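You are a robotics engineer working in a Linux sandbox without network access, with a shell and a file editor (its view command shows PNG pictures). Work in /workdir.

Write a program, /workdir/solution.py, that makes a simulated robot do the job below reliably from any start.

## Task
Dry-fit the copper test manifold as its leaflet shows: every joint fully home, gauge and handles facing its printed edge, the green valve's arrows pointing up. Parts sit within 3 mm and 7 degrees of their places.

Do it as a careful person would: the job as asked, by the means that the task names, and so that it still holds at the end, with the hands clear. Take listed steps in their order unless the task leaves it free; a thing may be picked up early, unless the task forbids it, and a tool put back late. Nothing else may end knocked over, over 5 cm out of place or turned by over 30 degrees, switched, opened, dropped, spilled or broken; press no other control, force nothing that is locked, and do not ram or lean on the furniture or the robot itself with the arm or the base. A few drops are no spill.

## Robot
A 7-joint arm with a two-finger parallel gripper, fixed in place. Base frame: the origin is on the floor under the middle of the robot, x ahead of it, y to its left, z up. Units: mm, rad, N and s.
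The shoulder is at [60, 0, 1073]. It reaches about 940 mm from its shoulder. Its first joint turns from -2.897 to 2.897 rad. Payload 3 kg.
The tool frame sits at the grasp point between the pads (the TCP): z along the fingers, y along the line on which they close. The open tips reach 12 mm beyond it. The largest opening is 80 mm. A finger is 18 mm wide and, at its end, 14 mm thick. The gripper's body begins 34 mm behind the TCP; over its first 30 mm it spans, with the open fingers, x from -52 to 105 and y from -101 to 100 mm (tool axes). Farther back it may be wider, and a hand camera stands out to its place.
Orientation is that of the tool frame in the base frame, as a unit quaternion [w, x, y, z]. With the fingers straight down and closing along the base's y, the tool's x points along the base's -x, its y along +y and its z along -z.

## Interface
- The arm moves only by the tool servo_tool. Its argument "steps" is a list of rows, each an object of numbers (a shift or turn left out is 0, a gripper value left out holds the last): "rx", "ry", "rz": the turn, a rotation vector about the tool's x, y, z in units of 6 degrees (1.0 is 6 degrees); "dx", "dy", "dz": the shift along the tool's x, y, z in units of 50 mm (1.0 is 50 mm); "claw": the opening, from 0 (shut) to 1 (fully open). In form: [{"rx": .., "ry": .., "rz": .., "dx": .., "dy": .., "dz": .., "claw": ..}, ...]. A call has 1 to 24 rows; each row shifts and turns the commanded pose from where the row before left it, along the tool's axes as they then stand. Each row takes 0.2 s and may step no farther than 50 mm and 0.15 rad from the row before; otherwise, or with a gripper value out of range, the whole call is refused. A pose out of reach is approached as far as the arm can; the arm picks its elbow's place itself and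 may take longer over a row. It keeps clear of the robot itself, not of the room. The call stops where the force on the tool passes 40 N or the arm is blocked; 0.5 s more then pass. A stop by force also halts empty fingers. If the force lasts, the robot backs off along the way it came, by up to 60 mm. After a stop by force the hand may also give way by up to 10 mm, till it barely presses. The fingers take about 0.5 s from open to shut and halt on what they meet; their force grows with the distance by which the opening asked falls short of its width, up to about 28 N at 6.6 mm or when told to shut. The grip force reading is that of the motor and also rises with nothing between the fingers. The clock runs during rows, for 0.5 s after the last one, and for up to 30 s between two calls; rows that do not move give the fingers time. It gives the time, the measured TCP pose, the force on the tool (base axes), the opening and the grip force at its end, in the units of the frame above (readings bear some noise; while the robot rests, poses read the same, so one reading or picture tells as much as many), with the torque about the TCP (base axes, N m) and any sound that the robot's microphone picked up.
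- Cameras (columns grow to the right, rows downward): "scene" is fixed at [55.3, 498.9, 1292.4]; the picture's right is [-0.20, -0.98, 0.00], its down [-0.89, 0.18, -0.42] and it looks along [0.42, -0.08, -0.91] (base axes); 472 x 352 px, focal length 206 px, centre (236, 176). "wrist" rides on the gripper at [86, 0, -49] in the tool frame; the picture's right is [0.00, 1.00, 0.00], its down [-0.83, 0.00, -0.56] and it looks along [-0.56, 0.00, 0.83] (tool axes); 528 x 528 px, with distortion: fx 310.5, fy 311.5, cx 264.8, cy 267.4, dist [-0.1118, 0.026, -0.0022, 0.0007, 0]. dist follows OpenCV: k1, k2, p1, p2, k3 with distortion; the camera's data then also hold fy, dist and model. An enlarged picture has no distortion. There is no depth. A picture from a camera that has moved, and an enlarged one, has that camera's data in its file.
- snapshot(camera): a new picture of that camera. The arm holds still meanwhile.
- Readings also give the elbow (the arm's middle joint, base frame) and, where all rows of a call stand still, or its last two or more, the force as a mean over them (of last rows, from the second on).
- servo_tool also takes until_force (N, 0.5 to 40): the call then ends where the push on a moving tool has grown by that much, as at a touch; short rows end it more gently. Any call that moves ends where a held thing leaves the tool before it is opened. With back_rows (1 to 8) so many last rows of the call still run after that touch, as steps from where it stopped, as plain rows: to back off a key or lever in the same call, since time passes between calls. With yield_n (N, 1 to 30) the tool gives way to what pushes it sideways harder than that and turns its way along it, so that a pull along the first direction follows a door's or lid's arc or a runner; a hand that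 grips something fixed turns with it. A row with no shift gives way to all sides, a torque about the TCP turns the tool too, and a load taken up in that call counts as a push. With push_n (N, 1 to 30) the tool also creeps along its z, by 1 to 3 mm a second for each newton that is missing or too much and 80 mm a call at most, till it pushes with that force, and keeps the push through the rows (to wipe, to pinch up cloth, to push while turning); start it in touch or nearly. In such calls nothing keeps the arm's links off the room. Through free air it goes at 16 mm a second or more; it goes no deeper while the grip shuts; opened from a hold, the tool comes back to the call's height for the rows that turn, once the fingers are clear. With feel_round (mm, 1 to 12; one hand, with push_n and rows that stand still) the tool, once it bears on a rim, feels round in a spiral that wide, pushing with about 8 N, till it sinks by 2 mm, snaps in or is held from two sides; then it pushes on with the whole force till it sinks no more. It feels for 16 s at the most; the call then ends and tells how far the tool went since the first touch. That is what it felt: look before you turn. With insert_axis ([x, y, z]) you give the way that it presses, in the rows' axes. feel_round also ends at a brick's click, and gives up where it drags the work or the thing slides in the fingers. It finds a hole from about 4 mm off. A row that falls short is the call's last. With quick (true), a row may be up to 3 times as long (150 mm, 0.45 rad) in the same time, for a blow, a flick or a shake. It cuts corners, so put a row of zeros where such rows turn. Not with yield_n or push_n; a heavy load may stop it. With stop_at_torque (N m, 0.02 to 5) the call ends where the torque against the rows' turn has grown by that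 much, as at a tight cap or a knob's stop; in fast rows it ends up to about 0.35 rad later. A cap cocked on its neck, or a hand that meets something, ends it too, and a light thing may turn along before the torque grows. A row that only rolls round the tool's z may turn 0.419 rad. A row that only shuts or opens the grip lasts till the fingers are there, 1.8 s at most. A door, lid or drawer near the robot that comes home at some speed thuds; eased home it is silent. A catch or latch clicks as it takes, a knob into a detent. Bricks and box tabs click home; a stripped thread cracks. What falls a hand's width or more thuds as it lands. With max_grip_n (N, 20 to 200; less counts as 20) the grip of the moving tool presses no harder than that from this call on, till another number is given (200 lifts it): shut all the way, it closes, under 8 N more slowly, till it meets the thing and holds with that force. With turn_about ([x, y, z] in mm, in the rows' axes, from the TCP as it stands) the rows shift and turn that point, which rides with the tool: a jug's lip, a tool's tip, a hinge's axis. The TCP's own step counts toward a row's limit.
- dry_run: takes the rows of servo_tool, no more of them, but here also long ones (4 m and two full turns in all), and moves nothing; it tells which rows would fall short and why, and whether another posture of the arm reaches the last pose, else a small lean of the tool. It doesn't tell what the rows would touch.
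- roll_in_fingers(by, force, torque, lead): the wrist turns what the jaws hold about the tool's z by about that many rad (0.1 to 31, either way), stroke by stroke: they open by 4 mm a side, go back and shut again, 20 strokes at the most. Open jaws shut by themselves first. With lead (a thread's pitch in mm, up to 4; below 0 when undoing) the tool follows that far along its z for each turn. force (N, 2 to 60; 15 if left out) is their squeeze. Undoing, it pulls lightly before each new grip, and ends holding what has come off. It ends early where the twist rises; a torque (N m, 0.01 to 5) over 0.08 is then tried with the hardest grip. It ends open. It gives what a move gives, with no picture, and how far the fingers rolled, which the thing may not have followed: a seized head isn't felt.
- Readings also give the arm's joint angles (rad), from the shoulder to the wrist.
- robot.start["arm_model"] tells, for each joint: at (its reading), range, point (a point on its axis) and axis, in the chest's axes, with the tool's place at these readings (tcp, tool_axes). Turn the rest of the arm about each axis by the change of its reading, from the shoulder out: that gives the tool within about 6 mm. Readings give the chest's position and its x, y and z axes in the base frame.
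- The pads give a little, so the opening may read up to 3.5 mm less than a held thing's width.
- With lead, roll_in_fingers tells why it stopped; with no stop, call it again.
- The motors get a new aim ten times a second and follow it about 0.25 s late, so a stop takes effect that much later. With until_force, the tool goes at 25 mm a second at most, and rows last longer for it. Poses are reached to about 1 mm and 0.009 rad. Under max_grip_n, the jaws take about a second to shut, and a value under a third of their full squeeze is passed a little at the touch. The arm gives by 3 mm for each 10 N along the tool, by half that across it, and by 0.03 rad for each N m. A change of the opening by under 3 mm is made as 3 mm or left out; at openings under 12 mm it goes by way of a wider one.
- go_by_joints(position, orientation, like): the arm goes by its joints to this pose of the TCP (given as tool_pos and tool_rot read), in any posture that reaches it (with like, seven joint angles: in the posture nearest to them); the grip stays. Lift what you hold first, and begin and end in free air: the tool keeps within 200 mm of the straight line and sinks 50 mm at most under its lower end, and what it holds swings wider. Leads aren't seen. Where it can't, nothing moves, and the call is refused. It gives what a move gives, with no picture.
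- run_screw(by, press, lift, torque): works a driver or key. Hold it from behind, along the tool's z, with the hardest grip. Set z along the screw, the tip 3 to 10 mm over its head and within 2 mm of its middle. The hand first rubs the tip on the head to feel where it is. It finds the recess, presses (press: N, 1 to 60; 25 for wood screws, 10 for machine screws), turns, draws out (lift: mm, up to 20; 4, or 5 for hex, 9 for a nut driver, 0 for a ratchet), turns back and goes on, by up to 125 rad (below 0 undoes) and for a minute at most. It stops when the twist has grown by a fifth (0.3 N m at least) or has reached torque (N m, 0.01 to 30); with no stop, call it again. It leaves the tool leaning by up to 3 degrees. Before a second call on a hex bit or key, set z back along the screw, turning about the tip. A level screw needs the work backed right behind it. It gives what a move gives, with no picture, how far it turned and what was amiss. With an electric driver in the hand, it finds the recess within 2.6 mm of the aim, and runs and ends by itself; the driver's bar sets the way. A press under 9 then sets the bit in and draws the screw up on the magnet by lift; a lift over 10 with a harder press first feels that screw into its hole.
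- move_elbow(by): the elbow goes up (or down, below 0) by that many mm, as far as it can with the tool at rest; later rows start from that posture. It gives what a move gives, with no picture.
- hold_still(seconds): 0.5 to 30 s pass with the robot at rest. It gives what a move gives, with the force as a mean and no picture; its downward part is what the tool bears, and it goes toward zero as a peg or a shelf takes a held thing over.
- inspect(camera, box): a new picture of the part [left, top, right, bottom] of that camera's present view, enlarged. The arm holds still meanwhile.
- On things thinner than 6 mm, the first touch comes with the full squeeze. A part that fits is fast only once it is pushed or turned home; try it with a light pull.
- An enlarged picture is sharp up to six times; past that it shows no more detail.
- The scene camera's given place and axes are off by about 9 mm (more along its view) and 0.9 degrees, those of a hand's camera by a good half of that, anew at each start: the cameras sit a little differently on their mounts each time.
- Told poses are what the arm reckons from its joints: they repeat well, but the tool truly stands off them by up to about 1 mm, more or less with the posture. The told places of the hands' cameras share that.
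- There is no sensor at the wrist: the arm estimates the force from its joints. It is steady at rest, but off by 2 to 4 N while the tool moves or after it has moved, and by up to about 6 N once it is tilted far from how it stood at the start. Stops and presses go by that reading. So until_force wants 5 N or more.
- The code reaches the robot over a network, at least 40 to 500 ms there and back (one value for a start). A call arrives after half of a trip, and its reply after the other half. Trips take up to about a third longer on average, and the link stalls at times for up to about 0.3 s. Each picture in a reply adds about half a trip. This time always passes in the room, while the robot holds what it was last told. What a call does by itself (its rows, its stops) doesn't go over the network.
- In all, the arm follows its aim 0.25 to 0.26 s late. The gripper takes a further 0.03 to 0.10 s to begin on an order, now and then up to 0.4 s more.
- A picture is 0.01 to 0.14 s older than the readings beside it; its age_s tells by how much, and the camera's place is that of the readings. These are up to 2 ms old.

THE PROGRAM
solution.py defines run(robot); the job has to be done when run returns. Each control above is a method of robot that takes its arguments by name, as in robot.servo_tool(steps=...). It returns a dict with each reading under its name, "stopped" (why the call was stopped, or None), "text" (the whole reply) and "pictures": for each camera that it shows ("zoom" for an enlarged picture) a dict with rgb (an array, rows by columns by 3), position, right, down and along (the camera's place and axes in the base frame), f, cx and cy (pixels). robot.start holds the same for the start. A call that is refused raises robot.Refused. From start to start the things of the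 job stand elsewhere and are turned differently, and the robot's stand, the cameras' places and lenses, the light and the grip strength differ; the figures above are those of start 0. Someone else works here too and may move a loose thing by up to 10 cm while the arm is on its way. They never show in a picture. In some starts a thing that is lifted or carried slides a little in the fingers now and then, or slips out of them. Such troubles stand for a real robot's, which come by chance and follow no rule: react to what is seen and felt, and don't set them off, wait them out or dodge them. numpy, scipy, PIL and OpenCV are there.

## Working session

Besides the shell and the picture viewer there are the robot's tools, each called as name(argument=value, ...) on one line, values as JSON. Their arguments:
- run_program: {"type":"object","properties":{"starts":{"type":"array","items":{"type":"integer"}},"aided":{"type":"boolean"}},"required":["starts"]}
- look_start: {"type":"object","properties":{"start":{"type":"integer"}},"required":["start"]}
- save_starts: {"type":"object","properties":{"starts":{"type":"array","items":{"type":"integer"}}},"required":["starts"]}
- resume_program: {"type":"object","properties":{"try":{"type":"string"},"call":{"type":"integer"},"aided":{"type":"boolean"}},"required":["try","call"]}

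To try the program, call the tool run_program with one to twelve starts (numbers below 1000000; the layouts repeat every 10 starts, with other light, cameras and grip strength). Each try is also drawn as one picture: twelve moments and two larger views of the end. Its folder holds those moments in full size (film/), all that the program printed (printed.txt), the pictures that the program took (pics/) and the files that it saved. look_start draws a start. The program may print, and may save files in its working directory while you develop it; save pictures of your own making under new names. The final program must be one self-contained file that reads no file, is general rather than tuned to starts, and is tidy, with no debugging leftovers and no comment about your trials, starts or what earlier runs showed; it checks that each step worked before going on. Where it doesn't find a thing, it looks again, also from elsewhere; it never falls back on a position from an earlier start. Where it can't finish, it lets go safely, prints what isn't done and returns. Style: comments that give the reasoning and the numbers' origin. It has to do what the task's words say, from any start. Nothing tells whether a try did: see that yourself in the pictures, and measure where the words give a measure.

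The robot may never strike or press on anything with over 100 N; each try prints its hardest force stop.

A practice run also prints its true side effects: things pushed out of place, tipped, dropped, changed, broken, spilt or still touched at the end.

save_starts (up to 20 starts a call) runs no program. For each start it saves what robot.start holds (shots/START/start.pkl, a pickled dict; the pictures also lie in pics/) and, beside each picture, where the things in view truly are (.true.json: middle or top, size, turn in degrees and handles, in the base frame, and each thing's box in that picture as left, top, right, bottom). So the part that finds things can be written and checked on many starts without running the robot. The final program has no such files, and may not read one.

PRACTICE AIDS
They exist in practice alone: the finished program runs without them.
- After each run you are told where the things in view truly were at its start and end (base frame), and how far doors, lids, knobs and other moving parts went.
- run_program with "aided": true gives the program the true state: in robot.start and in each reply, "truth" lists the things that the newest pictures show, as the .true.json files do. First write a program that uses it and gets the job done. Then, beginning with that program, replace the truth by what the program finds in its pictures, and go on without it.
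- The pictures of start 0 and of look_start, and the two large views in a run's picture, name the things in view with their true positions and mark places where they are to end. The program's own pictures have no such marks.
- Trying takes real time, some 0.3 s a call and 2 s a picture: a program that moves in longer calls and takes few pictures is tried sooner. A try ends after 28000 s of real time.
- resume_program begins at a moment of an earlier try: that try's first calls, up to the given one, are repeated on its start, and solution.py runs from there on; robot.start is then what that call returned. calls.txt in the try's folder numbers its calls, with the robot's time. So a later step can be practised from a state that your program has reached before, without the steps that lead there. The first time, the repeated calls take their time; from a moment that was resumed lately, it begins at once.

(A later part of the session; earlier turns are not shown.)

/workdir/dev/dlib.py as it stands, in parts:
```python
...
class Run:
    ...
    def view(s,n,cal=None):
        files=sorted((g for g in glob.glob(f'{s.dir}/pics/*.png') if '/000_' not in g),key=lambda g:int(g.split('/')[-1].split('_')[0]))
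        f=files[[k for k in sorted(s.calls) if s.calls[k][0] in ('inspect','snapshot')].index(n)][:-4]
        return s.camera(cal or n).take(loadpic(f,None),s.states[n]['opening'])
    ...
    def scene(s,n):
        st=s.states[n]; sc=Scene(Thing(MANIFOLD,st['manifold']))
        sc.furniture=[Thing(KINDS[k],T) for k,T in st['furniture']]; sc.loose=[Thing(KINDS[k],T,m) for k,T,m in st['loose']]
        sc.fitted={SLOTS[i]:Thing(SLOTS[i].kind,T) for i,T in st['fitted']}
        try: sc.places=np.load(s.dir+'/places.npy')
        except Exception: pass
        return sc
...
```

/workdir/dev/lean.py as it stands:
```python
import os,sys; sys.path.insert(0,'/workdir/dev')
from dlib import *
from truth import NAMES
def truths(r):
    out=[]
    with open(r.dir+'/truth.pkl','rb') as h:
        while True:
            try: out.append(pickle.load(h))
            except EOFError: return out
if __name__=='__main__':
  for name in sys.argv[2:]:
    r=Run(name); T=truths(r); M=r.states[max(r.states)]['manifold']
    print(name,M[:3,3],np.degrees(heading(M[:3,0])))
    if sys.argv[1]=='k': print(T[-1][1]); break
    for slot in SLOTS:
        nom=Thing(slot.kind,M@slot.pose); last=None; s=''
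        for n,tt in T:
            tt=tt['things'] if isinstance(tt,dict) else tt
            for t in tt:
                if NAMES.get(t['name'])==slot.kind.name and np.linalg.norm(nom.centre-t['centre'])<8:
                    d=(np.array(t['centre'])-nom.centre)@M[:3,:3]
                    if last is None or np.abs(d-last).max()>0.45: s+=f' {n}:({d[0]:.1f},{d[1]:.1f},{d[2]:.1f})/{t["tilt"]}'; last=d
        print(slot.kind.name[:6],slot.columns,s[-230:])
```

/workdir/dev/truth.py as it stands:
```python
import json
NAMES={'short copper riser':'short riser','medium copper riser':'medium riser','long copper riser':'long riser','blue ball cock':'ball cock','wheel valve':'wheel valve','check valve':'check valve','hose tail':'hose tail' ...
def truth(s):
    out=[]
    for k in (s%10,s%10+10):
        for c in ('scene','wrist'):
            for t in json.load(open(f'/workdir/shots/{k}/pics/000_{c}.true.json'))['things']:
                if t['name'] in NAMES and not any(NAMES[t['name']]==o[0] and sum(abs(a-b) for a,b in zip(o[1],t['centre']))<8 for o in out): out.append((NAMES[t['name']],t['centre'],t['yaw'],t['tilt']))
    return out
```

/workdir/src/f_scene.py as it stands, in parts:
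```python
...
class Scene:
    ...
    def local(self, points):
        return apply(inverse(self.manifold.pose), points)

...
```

```bash
cd /workdir; grep -E "^\[(4[5-9][0-9]|5[0-2][0-9]) " runs/024_start67/log.txt | grep -v -E "=====|options" | cut -c1-210 | head -60
```

```text
[455 761s] verify the hose tail over socket 2 [ 0.42 -2.62 -0.2 ] [ 0.11 -0.75] 0.00 0.79 0.88 T:[-0.1 -0.3  0.9] yaw - tilt 2/1 T:[-3.  -0.8  0.7] yaw - tilt 2/0
[464 775s] search_all -100 20 ((silencer [ 372. -147.   43.] 0.82) (return bend [ -88. -213.   33.] 0.77) (gauge [ 285. -154.   57.] 0.66) (short riser [-94. -31.  44.] 0.76))
[471 782s] examine short riser [-94. -31.  44.] ((short riser [-94. -31.  44.] 0.75 (((short 484 0.75)) 2.00 0.88) T:[-0.8  0.5  0.4] yaw - tilt 0/0))
[471 808s] aside hose tail the hose tail over socket 2
[475 817s] verify the hose tail over socket 2 [ 0.81 -2.6   0.17] [ 0.14 -1.23] 0.00 0.81 0.86 T:[0.1 0.1 0.5] yaw - tilt 2/1 T:[-3.  -0.8  0.7] yaw - tilt 2/0
[475 818s] move False 0.56 22.00 0 [-0. -0. 30.] lean (1 0)
[477 820s] pick [ 0.31 -0.35  0.03] 0.80 0.82 0.78 0.93 T:[-0.2  0.4  0.5] yaw - tilt 2/2
[481 823s] grip 20.50 22.00 [-0.68  0.01  0.11]
[486 829s] load [0.76 0.21 0.28] [ 0.04  7.29 -0.  ] 0.60 0.68
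[486 829s]     T:[ 1.1  1.2 -0. ] yaw - tilt 2/7
[486 829s] MISHAP the hose tail has swivelled in the fingers, so its place is chosen anew
[488 832s] load [ 0.38  0.04 -0.35] [-0.06  0.41  0.01] 0.69 0.69
[488 832s]     T:[1.7 1.9 0.4] yaw - tilt 8/0
[489 834s]   reply stopped in row 3: the force on the tool passed its limit at 40 N (the readings are from after the stop); the commanded pose is now the measured one stops so far: 1, the hardest at 40 N
[489 834s] MISHAP the arm was stopped on its way (stopped in row 3: the force on the tool passed its limit at 40 N (the readings are from after the stop); the commanded pose is now the measured one)
[491 837s] load [-6.87 -0.   -2.96] [-0.3  10.28  0.06] 0.40 0.64
[491 837s]     T:[-0.6 -0.5  1.3] yaw - tilt 1/10
[491 837s] MISHAP the hose tail has swivelled in the fingers, so its place is chosen anew
[493 840s] load [ 0.66  0.06 -0.32] [-0.39  0.88  0.12] 0.66 0.66
[493 840s]     T:[ 0.3 -0.6  1.3] yaw - tilt 9/1
[494 842s]   reply stopped in row 3: the force on the tool passed its limit at 40 N (the readings are from after the stop); the commanded pose is now the measured one stops so far: 2, the hardest at 40 N
[494 842s] MISHAP the arm was stopped on its way (stopped in row 3: the force on the tool passed its limit at 40 N (the readings are from after the stop); the commanded pose is now the measured one)
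[496 844s] load [-0.12 -0.03 -1.27] [-0.01  0.42 -0.  ] 0.66 0.66
[496 844s]     T:[ 0.5 -0.2  0.3] yaw - tilt 9/0
[497 846s]   reply stopped in row 3: the force on the tool passed its limit at 40 N (the readings are from after the stop); the commanded pose is now the measured one stops so far: 3, the hardest at 40 N
[497 846s] MISHAP the arm was stopped on its way (stopped in row 3: the force on the tool passed its limit at 40 N (the readings are from after the stop); the commanded pose is now the measured one)
[499 848s] load [-13.05   0.06   1.63] [ -0.22 -42.89   0.  ] 0.66 0.76
[499 848s]     T:[ -3.1 -10.   -3.7] yaw - tilt 8/43
[499 848s] MISHAP the hose tail has swivelled in the fingers, so its place is chosen anew
[504 857s] load [-0.2   0.02  0.49] [-0.1  -0.65 -0.03] 0.75 0.75
[504 857s]     T:[-0.1 11.2  5. ] yaw - tilt 35/1
[506 861s] put [-1.51 -0.19 -2.51]
[515 868s] verify the wheel valve over socket 2 [-2.2   1.98 19.34] [-2.84  0.88] -164.43 0.17 0.00 T:[-164.5  -82.8 -127. ] yaw 74.5 tilt 90/3 T:[-115.1  -72.8 -108.3] yaw -90.0 tilt 90/0
[524 882s] search_near ((wheel valve [  -2. -138.   21.] 0.53))
[524 882s] MISHAP the wheel valve over socket 2 is not in its joint
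[528 891s] examine short riser [-94. -31.  44.] ((short riser [-94. -32.  45.] 0.83 (((short 399 0.83)) 2.00 0.90) T:[-0.3  0.7 -0.3] yaw - tilt 0/0))
[528 895s] move False 1.49 16.00 0 [-20.  -0.  40.] lean (34 34)
```

```bash
cd /workdir; grep -E "^\[(47[0-9]|48[0-9]|49[0-9]|6[4-9][0-9]) " runs/024_start72/log.txt | grep -v -E "=====|options" | cut -c1-210 | head -40
```

```text
[472 715s] verify the short riser over socket 3 [ 0.    0.15 -0.1 ] [ 0.01 -0.1 ] 0.00 0.87 0.90 T:[-0.2  0.6  0.2] yaw - tilt 0/0 T:[-0.1  0.6  0.1] yaw - tilt 0/0
[476 719s] examine silencer [277. -21.  44.] ((silencer [277. -21.  44.] 0.79 (((silen 383 0.79) (silen 97 0.36)) 2.00 0.87) T:[ 0.5  0.7 -0.7] yaw - tilt 0/1))
[476 720s] move True 0.68 24.00 0 [-0. -0. 24.] lean (1 0)
[478 721s] pick [-0.05  0.1   0.51] 0.74 0.81 1.00 0.89 T:[ 0.5  0.6 -1.2] yaw - tilt 0/1
[481 723s]   early [ 0.22 -0.63  4.  ] (-0.50 1.30 0.70) stopped in row 7: the force on the tool passed its limit at 40 N (the readings are from after the stop); the commanded pose is now the measured one
[482 724s]   early [ 0.42 -0.63  3.9 ] (0.20 1.00 1.60) stopped in row 1: the force on the tool changed by as much as was asked; the commanded pose now lies on the row's line, as far along as the tool got
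[484 725s] MISHAP the fingers met something on the way to the silencer
[488 728s] examine silencer [277. -21.  44.] ((silencer [277. -21.  43.] 0.86 (((silen 597 0.86) (silen 302 0.33)) 2.00 0.88) T:[ 0.4  0.3 -0.1] yaw - tilt 0/0))
[488 729s] move True 0.69 24.00 0 [-0. -0. 24.] lean (0 0)
[490 730s] pick [-0.05  0.04  0.08] 0.84 0.84 1.00 0.93 T:[ 0.4  0.2 -0.2] yaw - tilt 0/0
[493 732s]   early [0.25 0.32 4.58] (-0.50 1.20 3.20) stopped in row 7: the force on the tool changed by as much as was asked; the commanded pose now lies on the row's line, as far along as the tool got
[494 733s]   early [0.55 0.42 4.68] (0.10 0.40 1.10) stopped in row 1: the force on the tool changed by as much as was asked; the commanded pose now lies on the row's line, as far along as the tool got
[496 734s] MISHAP the fingers met something on the way to the silencer
[640 859s]   early [ 0.46 -0.71  4.27] (-0.80 0.80 1.10) stopped in row 1: the force on the tool changed by as much as was asked; the commanded pose now lies on the row's line, as far along as the tool got
[642 860s] MISHAP the fingers met something on the way to the silencer
[646 864s] examine silencer [277. -21.  44.] ((silencer [277. -21.  44.] 0.77 (((silen 507 0.77) (silen 115 0.28)) 2.00 0.92) T:[ 0.5  0.1 -0.9] yaw - tilt 0/0))
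[646 865s] move True 0.68 24.00 0 [-0. -0. 24.] lean (0 0)
[649 867s] pick [-0.06 -0.04 -0.11] 0.80 0.79 1.00 0.87 T:[ 0.6  0.2 -0.8] yaw - tilt 0/0
[652 869s]   early [ 1.06 -0.44  3.87] (-0.30 0.20 1.80) stopped in row 7: the force on the tool changed by as much as was asked; the commanded pose now lies on the row's line, as far along as the tool got
[653 870s]   early [ 0.46 -0.14  4.37] (-0.40 0.50 0.30) stopped in row 1: the force on the tool changed by as much as was asked; the commanded pose now lies on the row's line, as far along as the tool got
[655 871s] MISHAP the fingers met something on the way to the silencer
[659 875s] examine silencer [277. -21.  44.] ((silencer [277. -21.  43.] 0.86 (((silen 484 0.86) (silen 48 0.40)) 2.00 0.91) T:[ 0.2  0.3 -0.1] yaw - tilt 0/0))
[659 875s] move True 0.69 24.00 0 [-0. -0. 24.] lean (0 0)
[661 877s] pick [0.04 0.01 0.15] 0.84 0.79 1.00 0.88 T:[ 0.2  0.3 -0.3] yaw - tilt 0/0
[664 878s]   early [ 0.27 -0.17  4.72] (1.20 0.90 0.10) stopped in row 7: the force on the tool passed its limit at 40 N (the readings are from after the stop); the commanded pose is now the measured one
[666 880s] grip 23.90 24.00 [-0.2  -0.32 -0.02]
[671 884s] load [-0.87  0.01 -0.85] [ 0.95 -0.9   0.  ] 0.88 0.88
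[671 884s]     T:[-0.2  1.   0.5] yaw - tilt 1/1
[671 884s] joint [-0.41  0.05] 0.77 [148.71  -1.49]
[673 886s] load [ 0.24 -0.04 -0.04] [ 0.16 -0.62 -0.01] 0.89 0.89
[673 886s]     T:[-0.4  1.3  0.2] yaw - tilt 1/1
[673 886s] joint [-0.22  0.39] 0.83 [148.37  -1.3 ]
[676 888s] touch -0.11 (-0.20 2.40 4.60)
[684 894s] verify the silencer over socket 5 [-0.41 -0.88  0.14] [-0.35 -0.91] 0.00 0.88 0.91 T:[ 0.3  0.  -0.3] yaw - tilt 1/1 T:[-0.9  0.6 -0.2] yaw - tilt 1/0
[689 899s] examine gauge [ 337. -140.   58.] ((gauge [ 339. -139.   58.] 0.69 (((gauge 1371 0.69) (gauge 448 0.74)) 2.00 0.79) T:[-0.1  0.6  0.3] yaw -0.5 tilt 0/0))
[689 901s] move True 0.13 22.00 0 [-11.  -0.  57.] lean (11 11)
[691 903s] pick [ 0.17  0.11 -0.14] 0.72 0.82 1.00 0.78 T:[-0.3  0.5  0.5] yaw 0.5 tilt 0/1
[695 905s] grip 21.90 22.00 [-0.39 -0.55  0.06]
```

```bash
cd /workdir; grep -E "furniture" runs/024_start72/log.txt runs/021_start62/log.txt | cut -c1-200; sed -n 5,24p runs/024_start67/log.txt | cut -c1-150; grep -E "^\[(5[0-9]|6[0-9]|7[0-9]) " runs/024_start67/log.txt | tail -12 | cut -c1-250; cd dev; cat > v.py <<'E'
from dlib import *
r=Run('024_start67'); ns=[n for n in sorted(r.calls) if r.calls[n][0] in('inspect','snapshot')]
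pick=[486,488,491,499,504]+[n for n in ns if 506<n<520][:3]
ims=[cv2.resize(r.view(n).rgb,(380,380)) for n in pick]; print(pick)
cv2.imwrite('/workdir/view/a.png',np.vstack([np.hstack(ims[i:i+4]) for i in (0,4)])[...,::-1])
from lean import truths
last=None
for n,T in truths(r):
    T=T['things'] if isinstance(T,dict) else T
    c=[(t['centre'],t['tilt']) for t in T if t['name']=='hose tail']
    if n>480 and c and c!=last: print(n,r.scene(n).local(np.array(c[0][0])).round(),c[0][1]); last=c
E
python v.py
```

```text
runs/024_start72/log.txt:[44 182s] furniture ((pipe board [-361.  -49.] 0.66) (fittings board [327. -65.] 0.39) (leaflet [-33. 189.] 0.67)) 4458
runs/021_start62/log.txt:[42 140s] furniture ((pipe board [-360.  -49.] 0.68) (fittings board [327. -71.] 0.66) (leaflet [-32. 189.] 0.81)) 4449
[44 185s] furniture ((pipe board [-315.  -60.] 0.66) (fittings board [326. -33.] 0.40) (leaflet [ 86. 165.] 0.67)) 4364
[44 185s]    ball cock [192. -93.  30.] 2 0.53
[44 185s]    ball cock [  76. -233.   30.] 1 0.51
[44 185s]    wheel valve [166.  85.  27.] 177 0.53
[44 185s]    gauge [ 285. -154.   57.] 0 0.66
[44 185s]    return bend [ -88. -213.   33.] 1 0.77
[44 185s]    medium riser [-260.   35.   55.] 0 0.70
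[44 185s]    long riser [-370.   35.   91.] 180 0.89
[44 185s]    medium riser [-315.   35.   55.] 179 0.76
[44 185s]    short riser [-327.   89.   25.] 1 0.79
[44 185s]    short riser [-407. -124.   25.] 179 0.62
[44 185s]    short riser [-325. -225.   25.] 0 0.64
[44 185s]    short riser [-93. -32.  45.] 180 0.57
[44 185s]    short riser [-104.   16.   43.] 2 0.62
[44 185s]    hose tail [-205. -115.   25.] 1 0.62
[44 185s]    check valve [66. 61. 29.] 1 0.58
[44 185s]    silencer [ 372. -147.   43.] 0 0.82
[44 185s] ===== the short riser over socket 1 86.10
[48 215s] examine check valve [66. 61. 29.] ((check valve [66. 61. 29.] 0.69 (((check 678 0.75)) 1.90 0.69) T:[-0.2  0.   0.9] yaw - tilt 0/0))
[48 215s] arrows [ 34  32  31  30  30  31  30  29  28  28  29  30  41  63  64  63  60  57  53  50  46  43  38  35  31  26  21  17  13  10  10  66 100]
[50 219s] pick [ 0.1  -0.01 -0.37] 0.77 0.82 0.98 0.79 T:[-0.3  0.   1.2] yaw - tilt 0/0
[54 222s] grip 20.80 21.00 [-0.34  0.43 -0.23]
[59 230s] load [ 0.08  0.03 -0.94] [ 0.13 -0.26  0.  ] 0.95 0.95
[59 230s]     T:[ 0.4  0.1 -0.4] yaw - tilt 0/1
[61 234s] put [-0.18 -0.58  0.67]
[64 235s] ===== the short riser over socket 1 153.80
[68 251s] examine short riser [-93. -32.  45.] ((medium riser [-94. -32.  58.] 0.68 (((short 432 0.74) (mediu 497 0.68)) 2.00 0.91) T:[ 66.6 166.5  -2.3] yaw - tilt 0/179))
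[77 267s] search_near ()
[77 267s] MISHAP the short riser is not where it was seen
[77 267s] ===== the short riser over socket 1 186.80
[486, 488, 491, 499, 504, 513, 515, 517]
486 [  40. -160.   72.] 2
488 [  39. -159.   71.] 8
491 [  37. -157.   77.] 1
493 [  41. -159.   73.] 9
496 [  40. -159.   72.] 9
499 [  40. -159.   72.] 8
504 [  29. -160.   76.] 35
513 [  33. -161.   13.] 91
563 [-139. -168.  109.] 3
570 [-140. -169.   64.] 3
584 [-71.  -0. 207.] 24
586 [-69.  -0. 208.] 6
588 [-69.  -1. 193.] 5
598 [-75.  -3. 163.] 2
```

View /workdir/view/a.png

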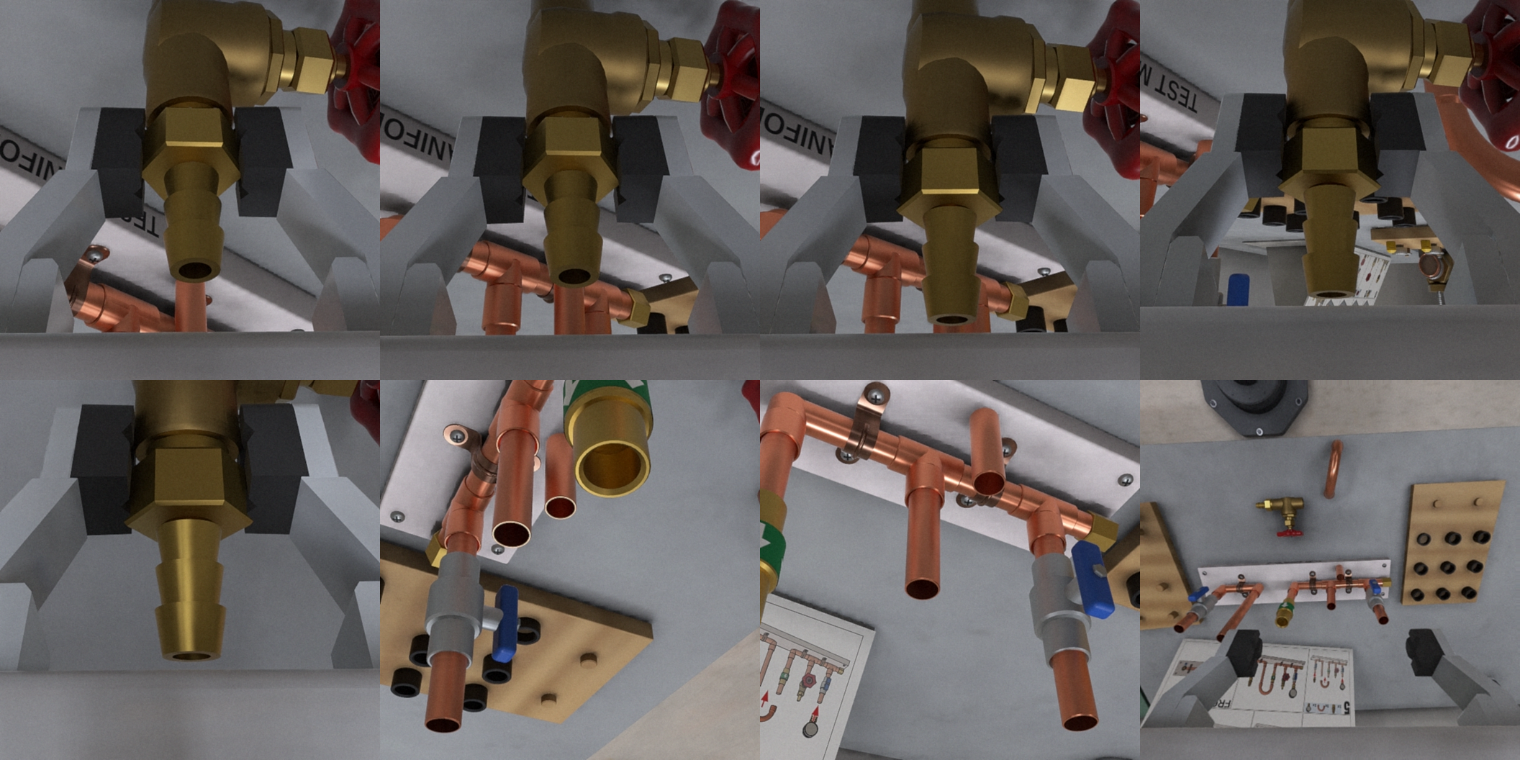

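```bash
cd /workdir; sed -n '/^class Scene/,$p' src/f_scene.py
```

```text
class Scene:
    """What is known of the bench: the manifold, the furniture round it, and the parts."""

    def __init__(self, manifold):
        self.manifold, self.furniture, self.loose, self.fitted = manifold, [], [], {}
        self.sound = set()                  # the slots whose parts were right when last looked at
        self.places = np.zeros((0, 3))      # points of the bench top, well inside its edges

    @property
    def bench(self):
        return self.manifold.pose[2, 3]

    def things(self, *without):
        things = [self.manifold, *self.furniture, *self.fitted.values(), *self.loose]
        return [thing for thing in things if thing not in without]

    def forget(self, part):
        self.loose = [thing for thing in self.loose if thing is not part]
        self.fitted = {slot: thing for slot, thing in self.fitted.items() if thing is not part}
        self.sound &= set(self.fitted)

    def wanted(self, kind):
        return sum(slot.kind is kind and slot not in self.fitted for slot in SLOTS)

    def remoteness(self, point):
        return np.linalg.norm((self.places - point)[:, :2], axis=1).min()

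    def credible(self, part):
        """Off the bench, where tools lie about, a find has to match well before it's touched."""
        return part.merit > 0.58 or self.remoteness(part.centre) < 75

    def needed(self):
        """The loose parts that the empty slots call for: of each kind, those that matched best."""
        parts = sorted(filter(self.credible, self.loose), key=lambda part: -part.merit)
        return [part for i, part in enumerate(parts)
                if sum(other.kind is part.kind for other in parts[:i]) < self.wanted(part.kind)]

    def local(self, points):
        return apply(inverse(self.manifold.pose), points)

    def off_row(self, points):
        """The level distance from the row of sockets."""
        x, y = np.moveaxis(self.local(points), -1, 0)[:2]
        return np.hypot(np.maximum(np.abs(x) - SOCKETS[-1], 0), y)

    def find_furniture(self, views):
        """The board at each end of the manifold and the leaflet behind it; they're in the hand's
        way and hide parts."""
        small, boards = [view.resized(0.4) for view in views], (PIPE_BOARD, FITTINGS_BOARD)
        for kinds, low, high in ((boards, (-520, -300, 18), (-100, 200, 30)), (boards, (100, -300, 18), (520, 200, 30)),
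                                 ((LEAFLET,), (-350, 100, 20), (350, 280, 100))):
            kind = kinds[0]
            sheets = [Evidence(view, self.things()) for view in small]
            field = volume(sheets, [kind.mark], self.manifold.pose, low, high, 10)[0]
            seeds = apply(self.manifold.pose, low + np.argwhere(field > 0.25)[:, ::-1] * 10)
            if len(seeds) < 30:
                continue
            sheets = [sheet for sheet in sheets if sheet.view.sees(seeds).mean() > 0.1]
            # All three stand roughly square to the manifold.
            turns = rot(np.outer(RANDOM.uniform(-0.6, 0.6, 3000), Z)) @ self.manifold.pose[:3, :3]
            guesses = guesses_at(kind, kind.mark, seeds, turns)
            guesses[:, 2, 3] = self.bench
            # The wall behind the bench is the colour of paper too.
            found, score = search(kind, sheets, guesses, lambda _, T: 1e4 * np.maximum(self.local(T[:, :3, 3])[:, 1] - high[1], 0),
                                  free=[1, 1, 0, 0, 0, 1], keep=32)
            # The boards differ only in what stands on them, which takes the full pictures to see.
            options = [polish(Thing(kind, found @ pose(rot(Z * turn))), views, self.things(), FLAT, (5, 2, 1))
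                       for kind in kinds for turn in ([0, np.pi] if kinds is boards else [0])]
            if score > 0:
                self.furniture.append(max(options, key=lambda option: option.merit))

    def map_bench(self, views):
        """Finds where the bench is, by its plain grey; the floor and the next table are tinted."""
        x, y = np.meshgrid(np.arange(-620, 621, 10), np.arange(-420, 321, 10))
        points = apply(self.manifold.pose, np.dstack([x, y, 0 * x]))
        seen = grey = 0
        for view in (view.resized(0.4) for view in views):
            bare = (view.clear() > 0) & np.isinf(view.render(self.things())[0])
            plain = bare & (np.linalg.norm(view.tint(), axis=2) < 0.07) & (view.rgb.max(2) > 50)
            seen, grey = (n + sample(m.astype(np.float32), view.project(points)) for n, m in ((seen, bare), (grey, plain)))
        bench = ((seen > 0.9) & (grey > 0.5 * seen)) | (gap(points, self.things()) < 25)
        regions, _ = ndimage.label(ndimage.distance_transform_edt(np.pad(bench, 1))[1:-1, 1:-1] * 10 > 55)
        self.places = points[regions == regions[(x == 0) & (y == 0)]]

    def rested(self, part, views, known):
        """A part that is seen about on the bench is really on it; that fixes its distance better
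        than two views do. It may still lie on something thin, or dip into a seam."""
        clearance = part.skin(3)[:, 2].min() - self.bench
        if abs(clearance) > 4:
            return part
        snapped = polish(Thing(part.kind, shifted(part.pose, -Z * clearance)), views, known, RESTING, (2, 1))
        return snapped if snapped.merit > 0.9 * part.merit else part

    def identify(self, seed, colour, views):
        """The part that best explains the colour at the seed, or None if none fits."""
        kinds, known = [kind for kind in MARKS[colour] if self.wanted(kind)], self.things()
        views = sorted((v for v in views if v.sees(seed)), key=lambda v: -v.scale(seed))[:6]
        radius = max(kind.shape.reach for kind in kinds) * 1.6 + 10
        sheets = [Evidence(view.around(seed, radius, 0.9), known) for view in views]
        if len(views) < 2 or np.mean([sample(s.gain[colour], s.view.project(seed + 3 * CUBE)).max() for s in sheets]) < 0.15:
            return None
        # The leaflet bears nothing, though it shows pictures of pipes.
        near = [t for t in known if t.distance(seed) < radius and t.kind is not LEAFLET]

        def unrest(kind, poses):
            """A part doesn't reach into other things, nor float, nor is it a second skin of one."""
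            points = apply(poses, kind.probes)
            gaps = gap(points, near)
            least = np.minimum(gaps, points[..., 2] - self.bench).min(1)
            return (60 * np.maximum(-2.5 - least, 0) + 12 * np.clip(least - 3, 0, 30)
                    + 900 * ramp((gaps < 1).mean(1), 0.55, 0.8))

        options = []
        for kind in kinds:
            # Parts mostly stand or lie level, so most of the guesses do.
            level = rot(np.outer(RANDOM.integers(4, size=300), X) * np.pi / 2) @ rot(
                np.outer(RANDOM.integers(4, size=300), Z) * np.pi / 2)
            turns = np.vstack([any_heading(300) @ kind.standing, any_heading(300) @ level,
                               Rotation.random(400, random_state=RANDOM).as_matrix()])
            options.append((kind, *search(kind, sheets, guesses_at(kind, colour, [seed], turns), unrest)))
        best = max(score for *_, score in options)
        if best < 60:
            return None
        # Turned end for end or back to front a part covers nearly the same pixels, and so do the
        # small brass parts among each other; fine edges have to decide between these.
        options = [(kind, T) for kind, T, score in options if score > 0.75 * best]
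        options += [(kind, search(kind, sheets, (T @ kind.flip(axis))[None], unrest, keep=1)[0]) for kind, T in options
                    for axis in {TAIL: [X], SILENCER: [X], GAUGE: [Z], BEND: [X]}.get(kind, [])]
        things = [polish(Thing(kind, T), views, known, FREE, (2, 1)) for kind, T in options]
        scores = [np.mean([s.score(t.kind, t.pose[None], 0.8) for s in sheets]) - unrest(t.kind, t.pose[None])[0] for t in things]
        thing = self.rested(things[np.argmax([score * t.merit for score, t in zip(scores, things)])], views, known)
        seen, right = np.sum([sheet.tally(thing) for sheet in sheets], 0)
        thing.note = [(t.kind.name[:5], round(s), round(t.merit, 2)) for s, t in zip(scores, things)], round(seen, 1), round(right / max(seen, .8), 2)  # dev
        thing.merit *= min(right / max(seen, 0.8) / 0.7, 1) * min(max(scores) / 150, 1)
        return thing if thing.merit > 0.4 else None

    def shows(self, thing, views, instead_of=None):
        """How much of the thing the views should show, and what share of that has its colour."""
        reach = thing.kind.shape.reach
        views = [view.around(thing.centre, reach + 5, 0.9) for view in views if view.sees(thing.centre)]
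        seen, right = sum((Evidence(view, self.things(thing, instead_of)).tally(thing) for view in views), np.zeros(2))
        return seen, right / max(seen, 1e-3)

    def review(self, views, middle, size):
        """Brings the loose parts up to date in a box of this size, square to the manifold. Each
        find explains its pixels away, so that nothing is counted twice. Gives the new finds."""
        for thing in list(self.loose):
            seen, right = self.shows(thing, views)
            if seen > 0.8 and right < 0.4:
                log('gone', thing.kind.name, self.local(thing.centre), seen, right)  # dev
                self.loose.remove(thing)
        frame, finds, tried = self.manifold.pose, [], []
        low, high = (self.local(middle) + side * np.array(size) / 2 for side in (-1, 1))
        low[2] = max(low[2], 6)
        for _ in range(2):
            sheets = [Evidence(view.resized(min(0.6, 0.7 / view.scale(middle))), self.things()) for view in views]
            before = len(finds)
            for colour, field in zip(MARKS, volume(sheets, list(MARKS), frame, low, high, 4)):
                for _, seed in peaks(field, frame, low, 4, 0.1)[:40] if any(map(self.wanted, MARKS[colour])) else []:
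                    if gap(seed, self.things()) < 4 or any(
                            c == colour and np.linalg.norm(seed - p) < 20 for c, p in tried):
                        continue
                    found = self.identify(seed, colour, views)
                    if found:
                        finds.append(found)
                        self.loose.append(found)
                    else:
                        tried.append((colour, seed))
            if len(finds) == before:
                break
        return finds
```

```bash
cd /workdir; ls; wc -l src/*.py; ls dev; ls -d runs/* 2>/dev/null | tail -20
```

```text
dev
pics
runs
shots
solution.py
src
start0
view
   278 src/a_geom.py
   222 src/b_models.py
   245 src/c_view.py
   151 src/d_arm.py
   207 src/e_search.py
   313 src/f_scene.py
   332 src/g_plan.py
   173 src/h_arm.py
   617 src/i_job.py
  2538 total
bak
build.sh
c1.py
c2.py
c3.py
cal9.pkl
cal_x.pkl
cover.py
dlib.py
e1.py
ed.py
exp1.py
exp2.py
hooks.py
lean.py
lean2.py
ls_truth.py
merits.py
mfit.py
mkfinal.py
mkresume.py
mont.py
scene10.pkl
scene11.pkl
scene12.pkl
scene13.pkl
scene14.pkl
scene15.pkl
scene16.pkl
scene17.pkl
scene18.pkl
scene19.pkl
t.py
t2.py
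t3.py
th.py
truth.py
v.py
w.py
w2.py
w3.py
w4.py
w5.py
w6.py
x1.py
x2lib.py
xlib.py
runs/015_start58
runs/016_start25
runs/017_start25
runs/018_start25
runs/019_start25
runs/020_start25
runs/021_start60
runs/021_start61
runs/021_start62
runs/021_start63
runs/021_start68
runs/021_start69
runs/022_start62
runs/023_start62
runs/024_start64
runs/024_start65
runs/024_start66
runs/024_start67
runs/024_start69
runs/024_start72
```

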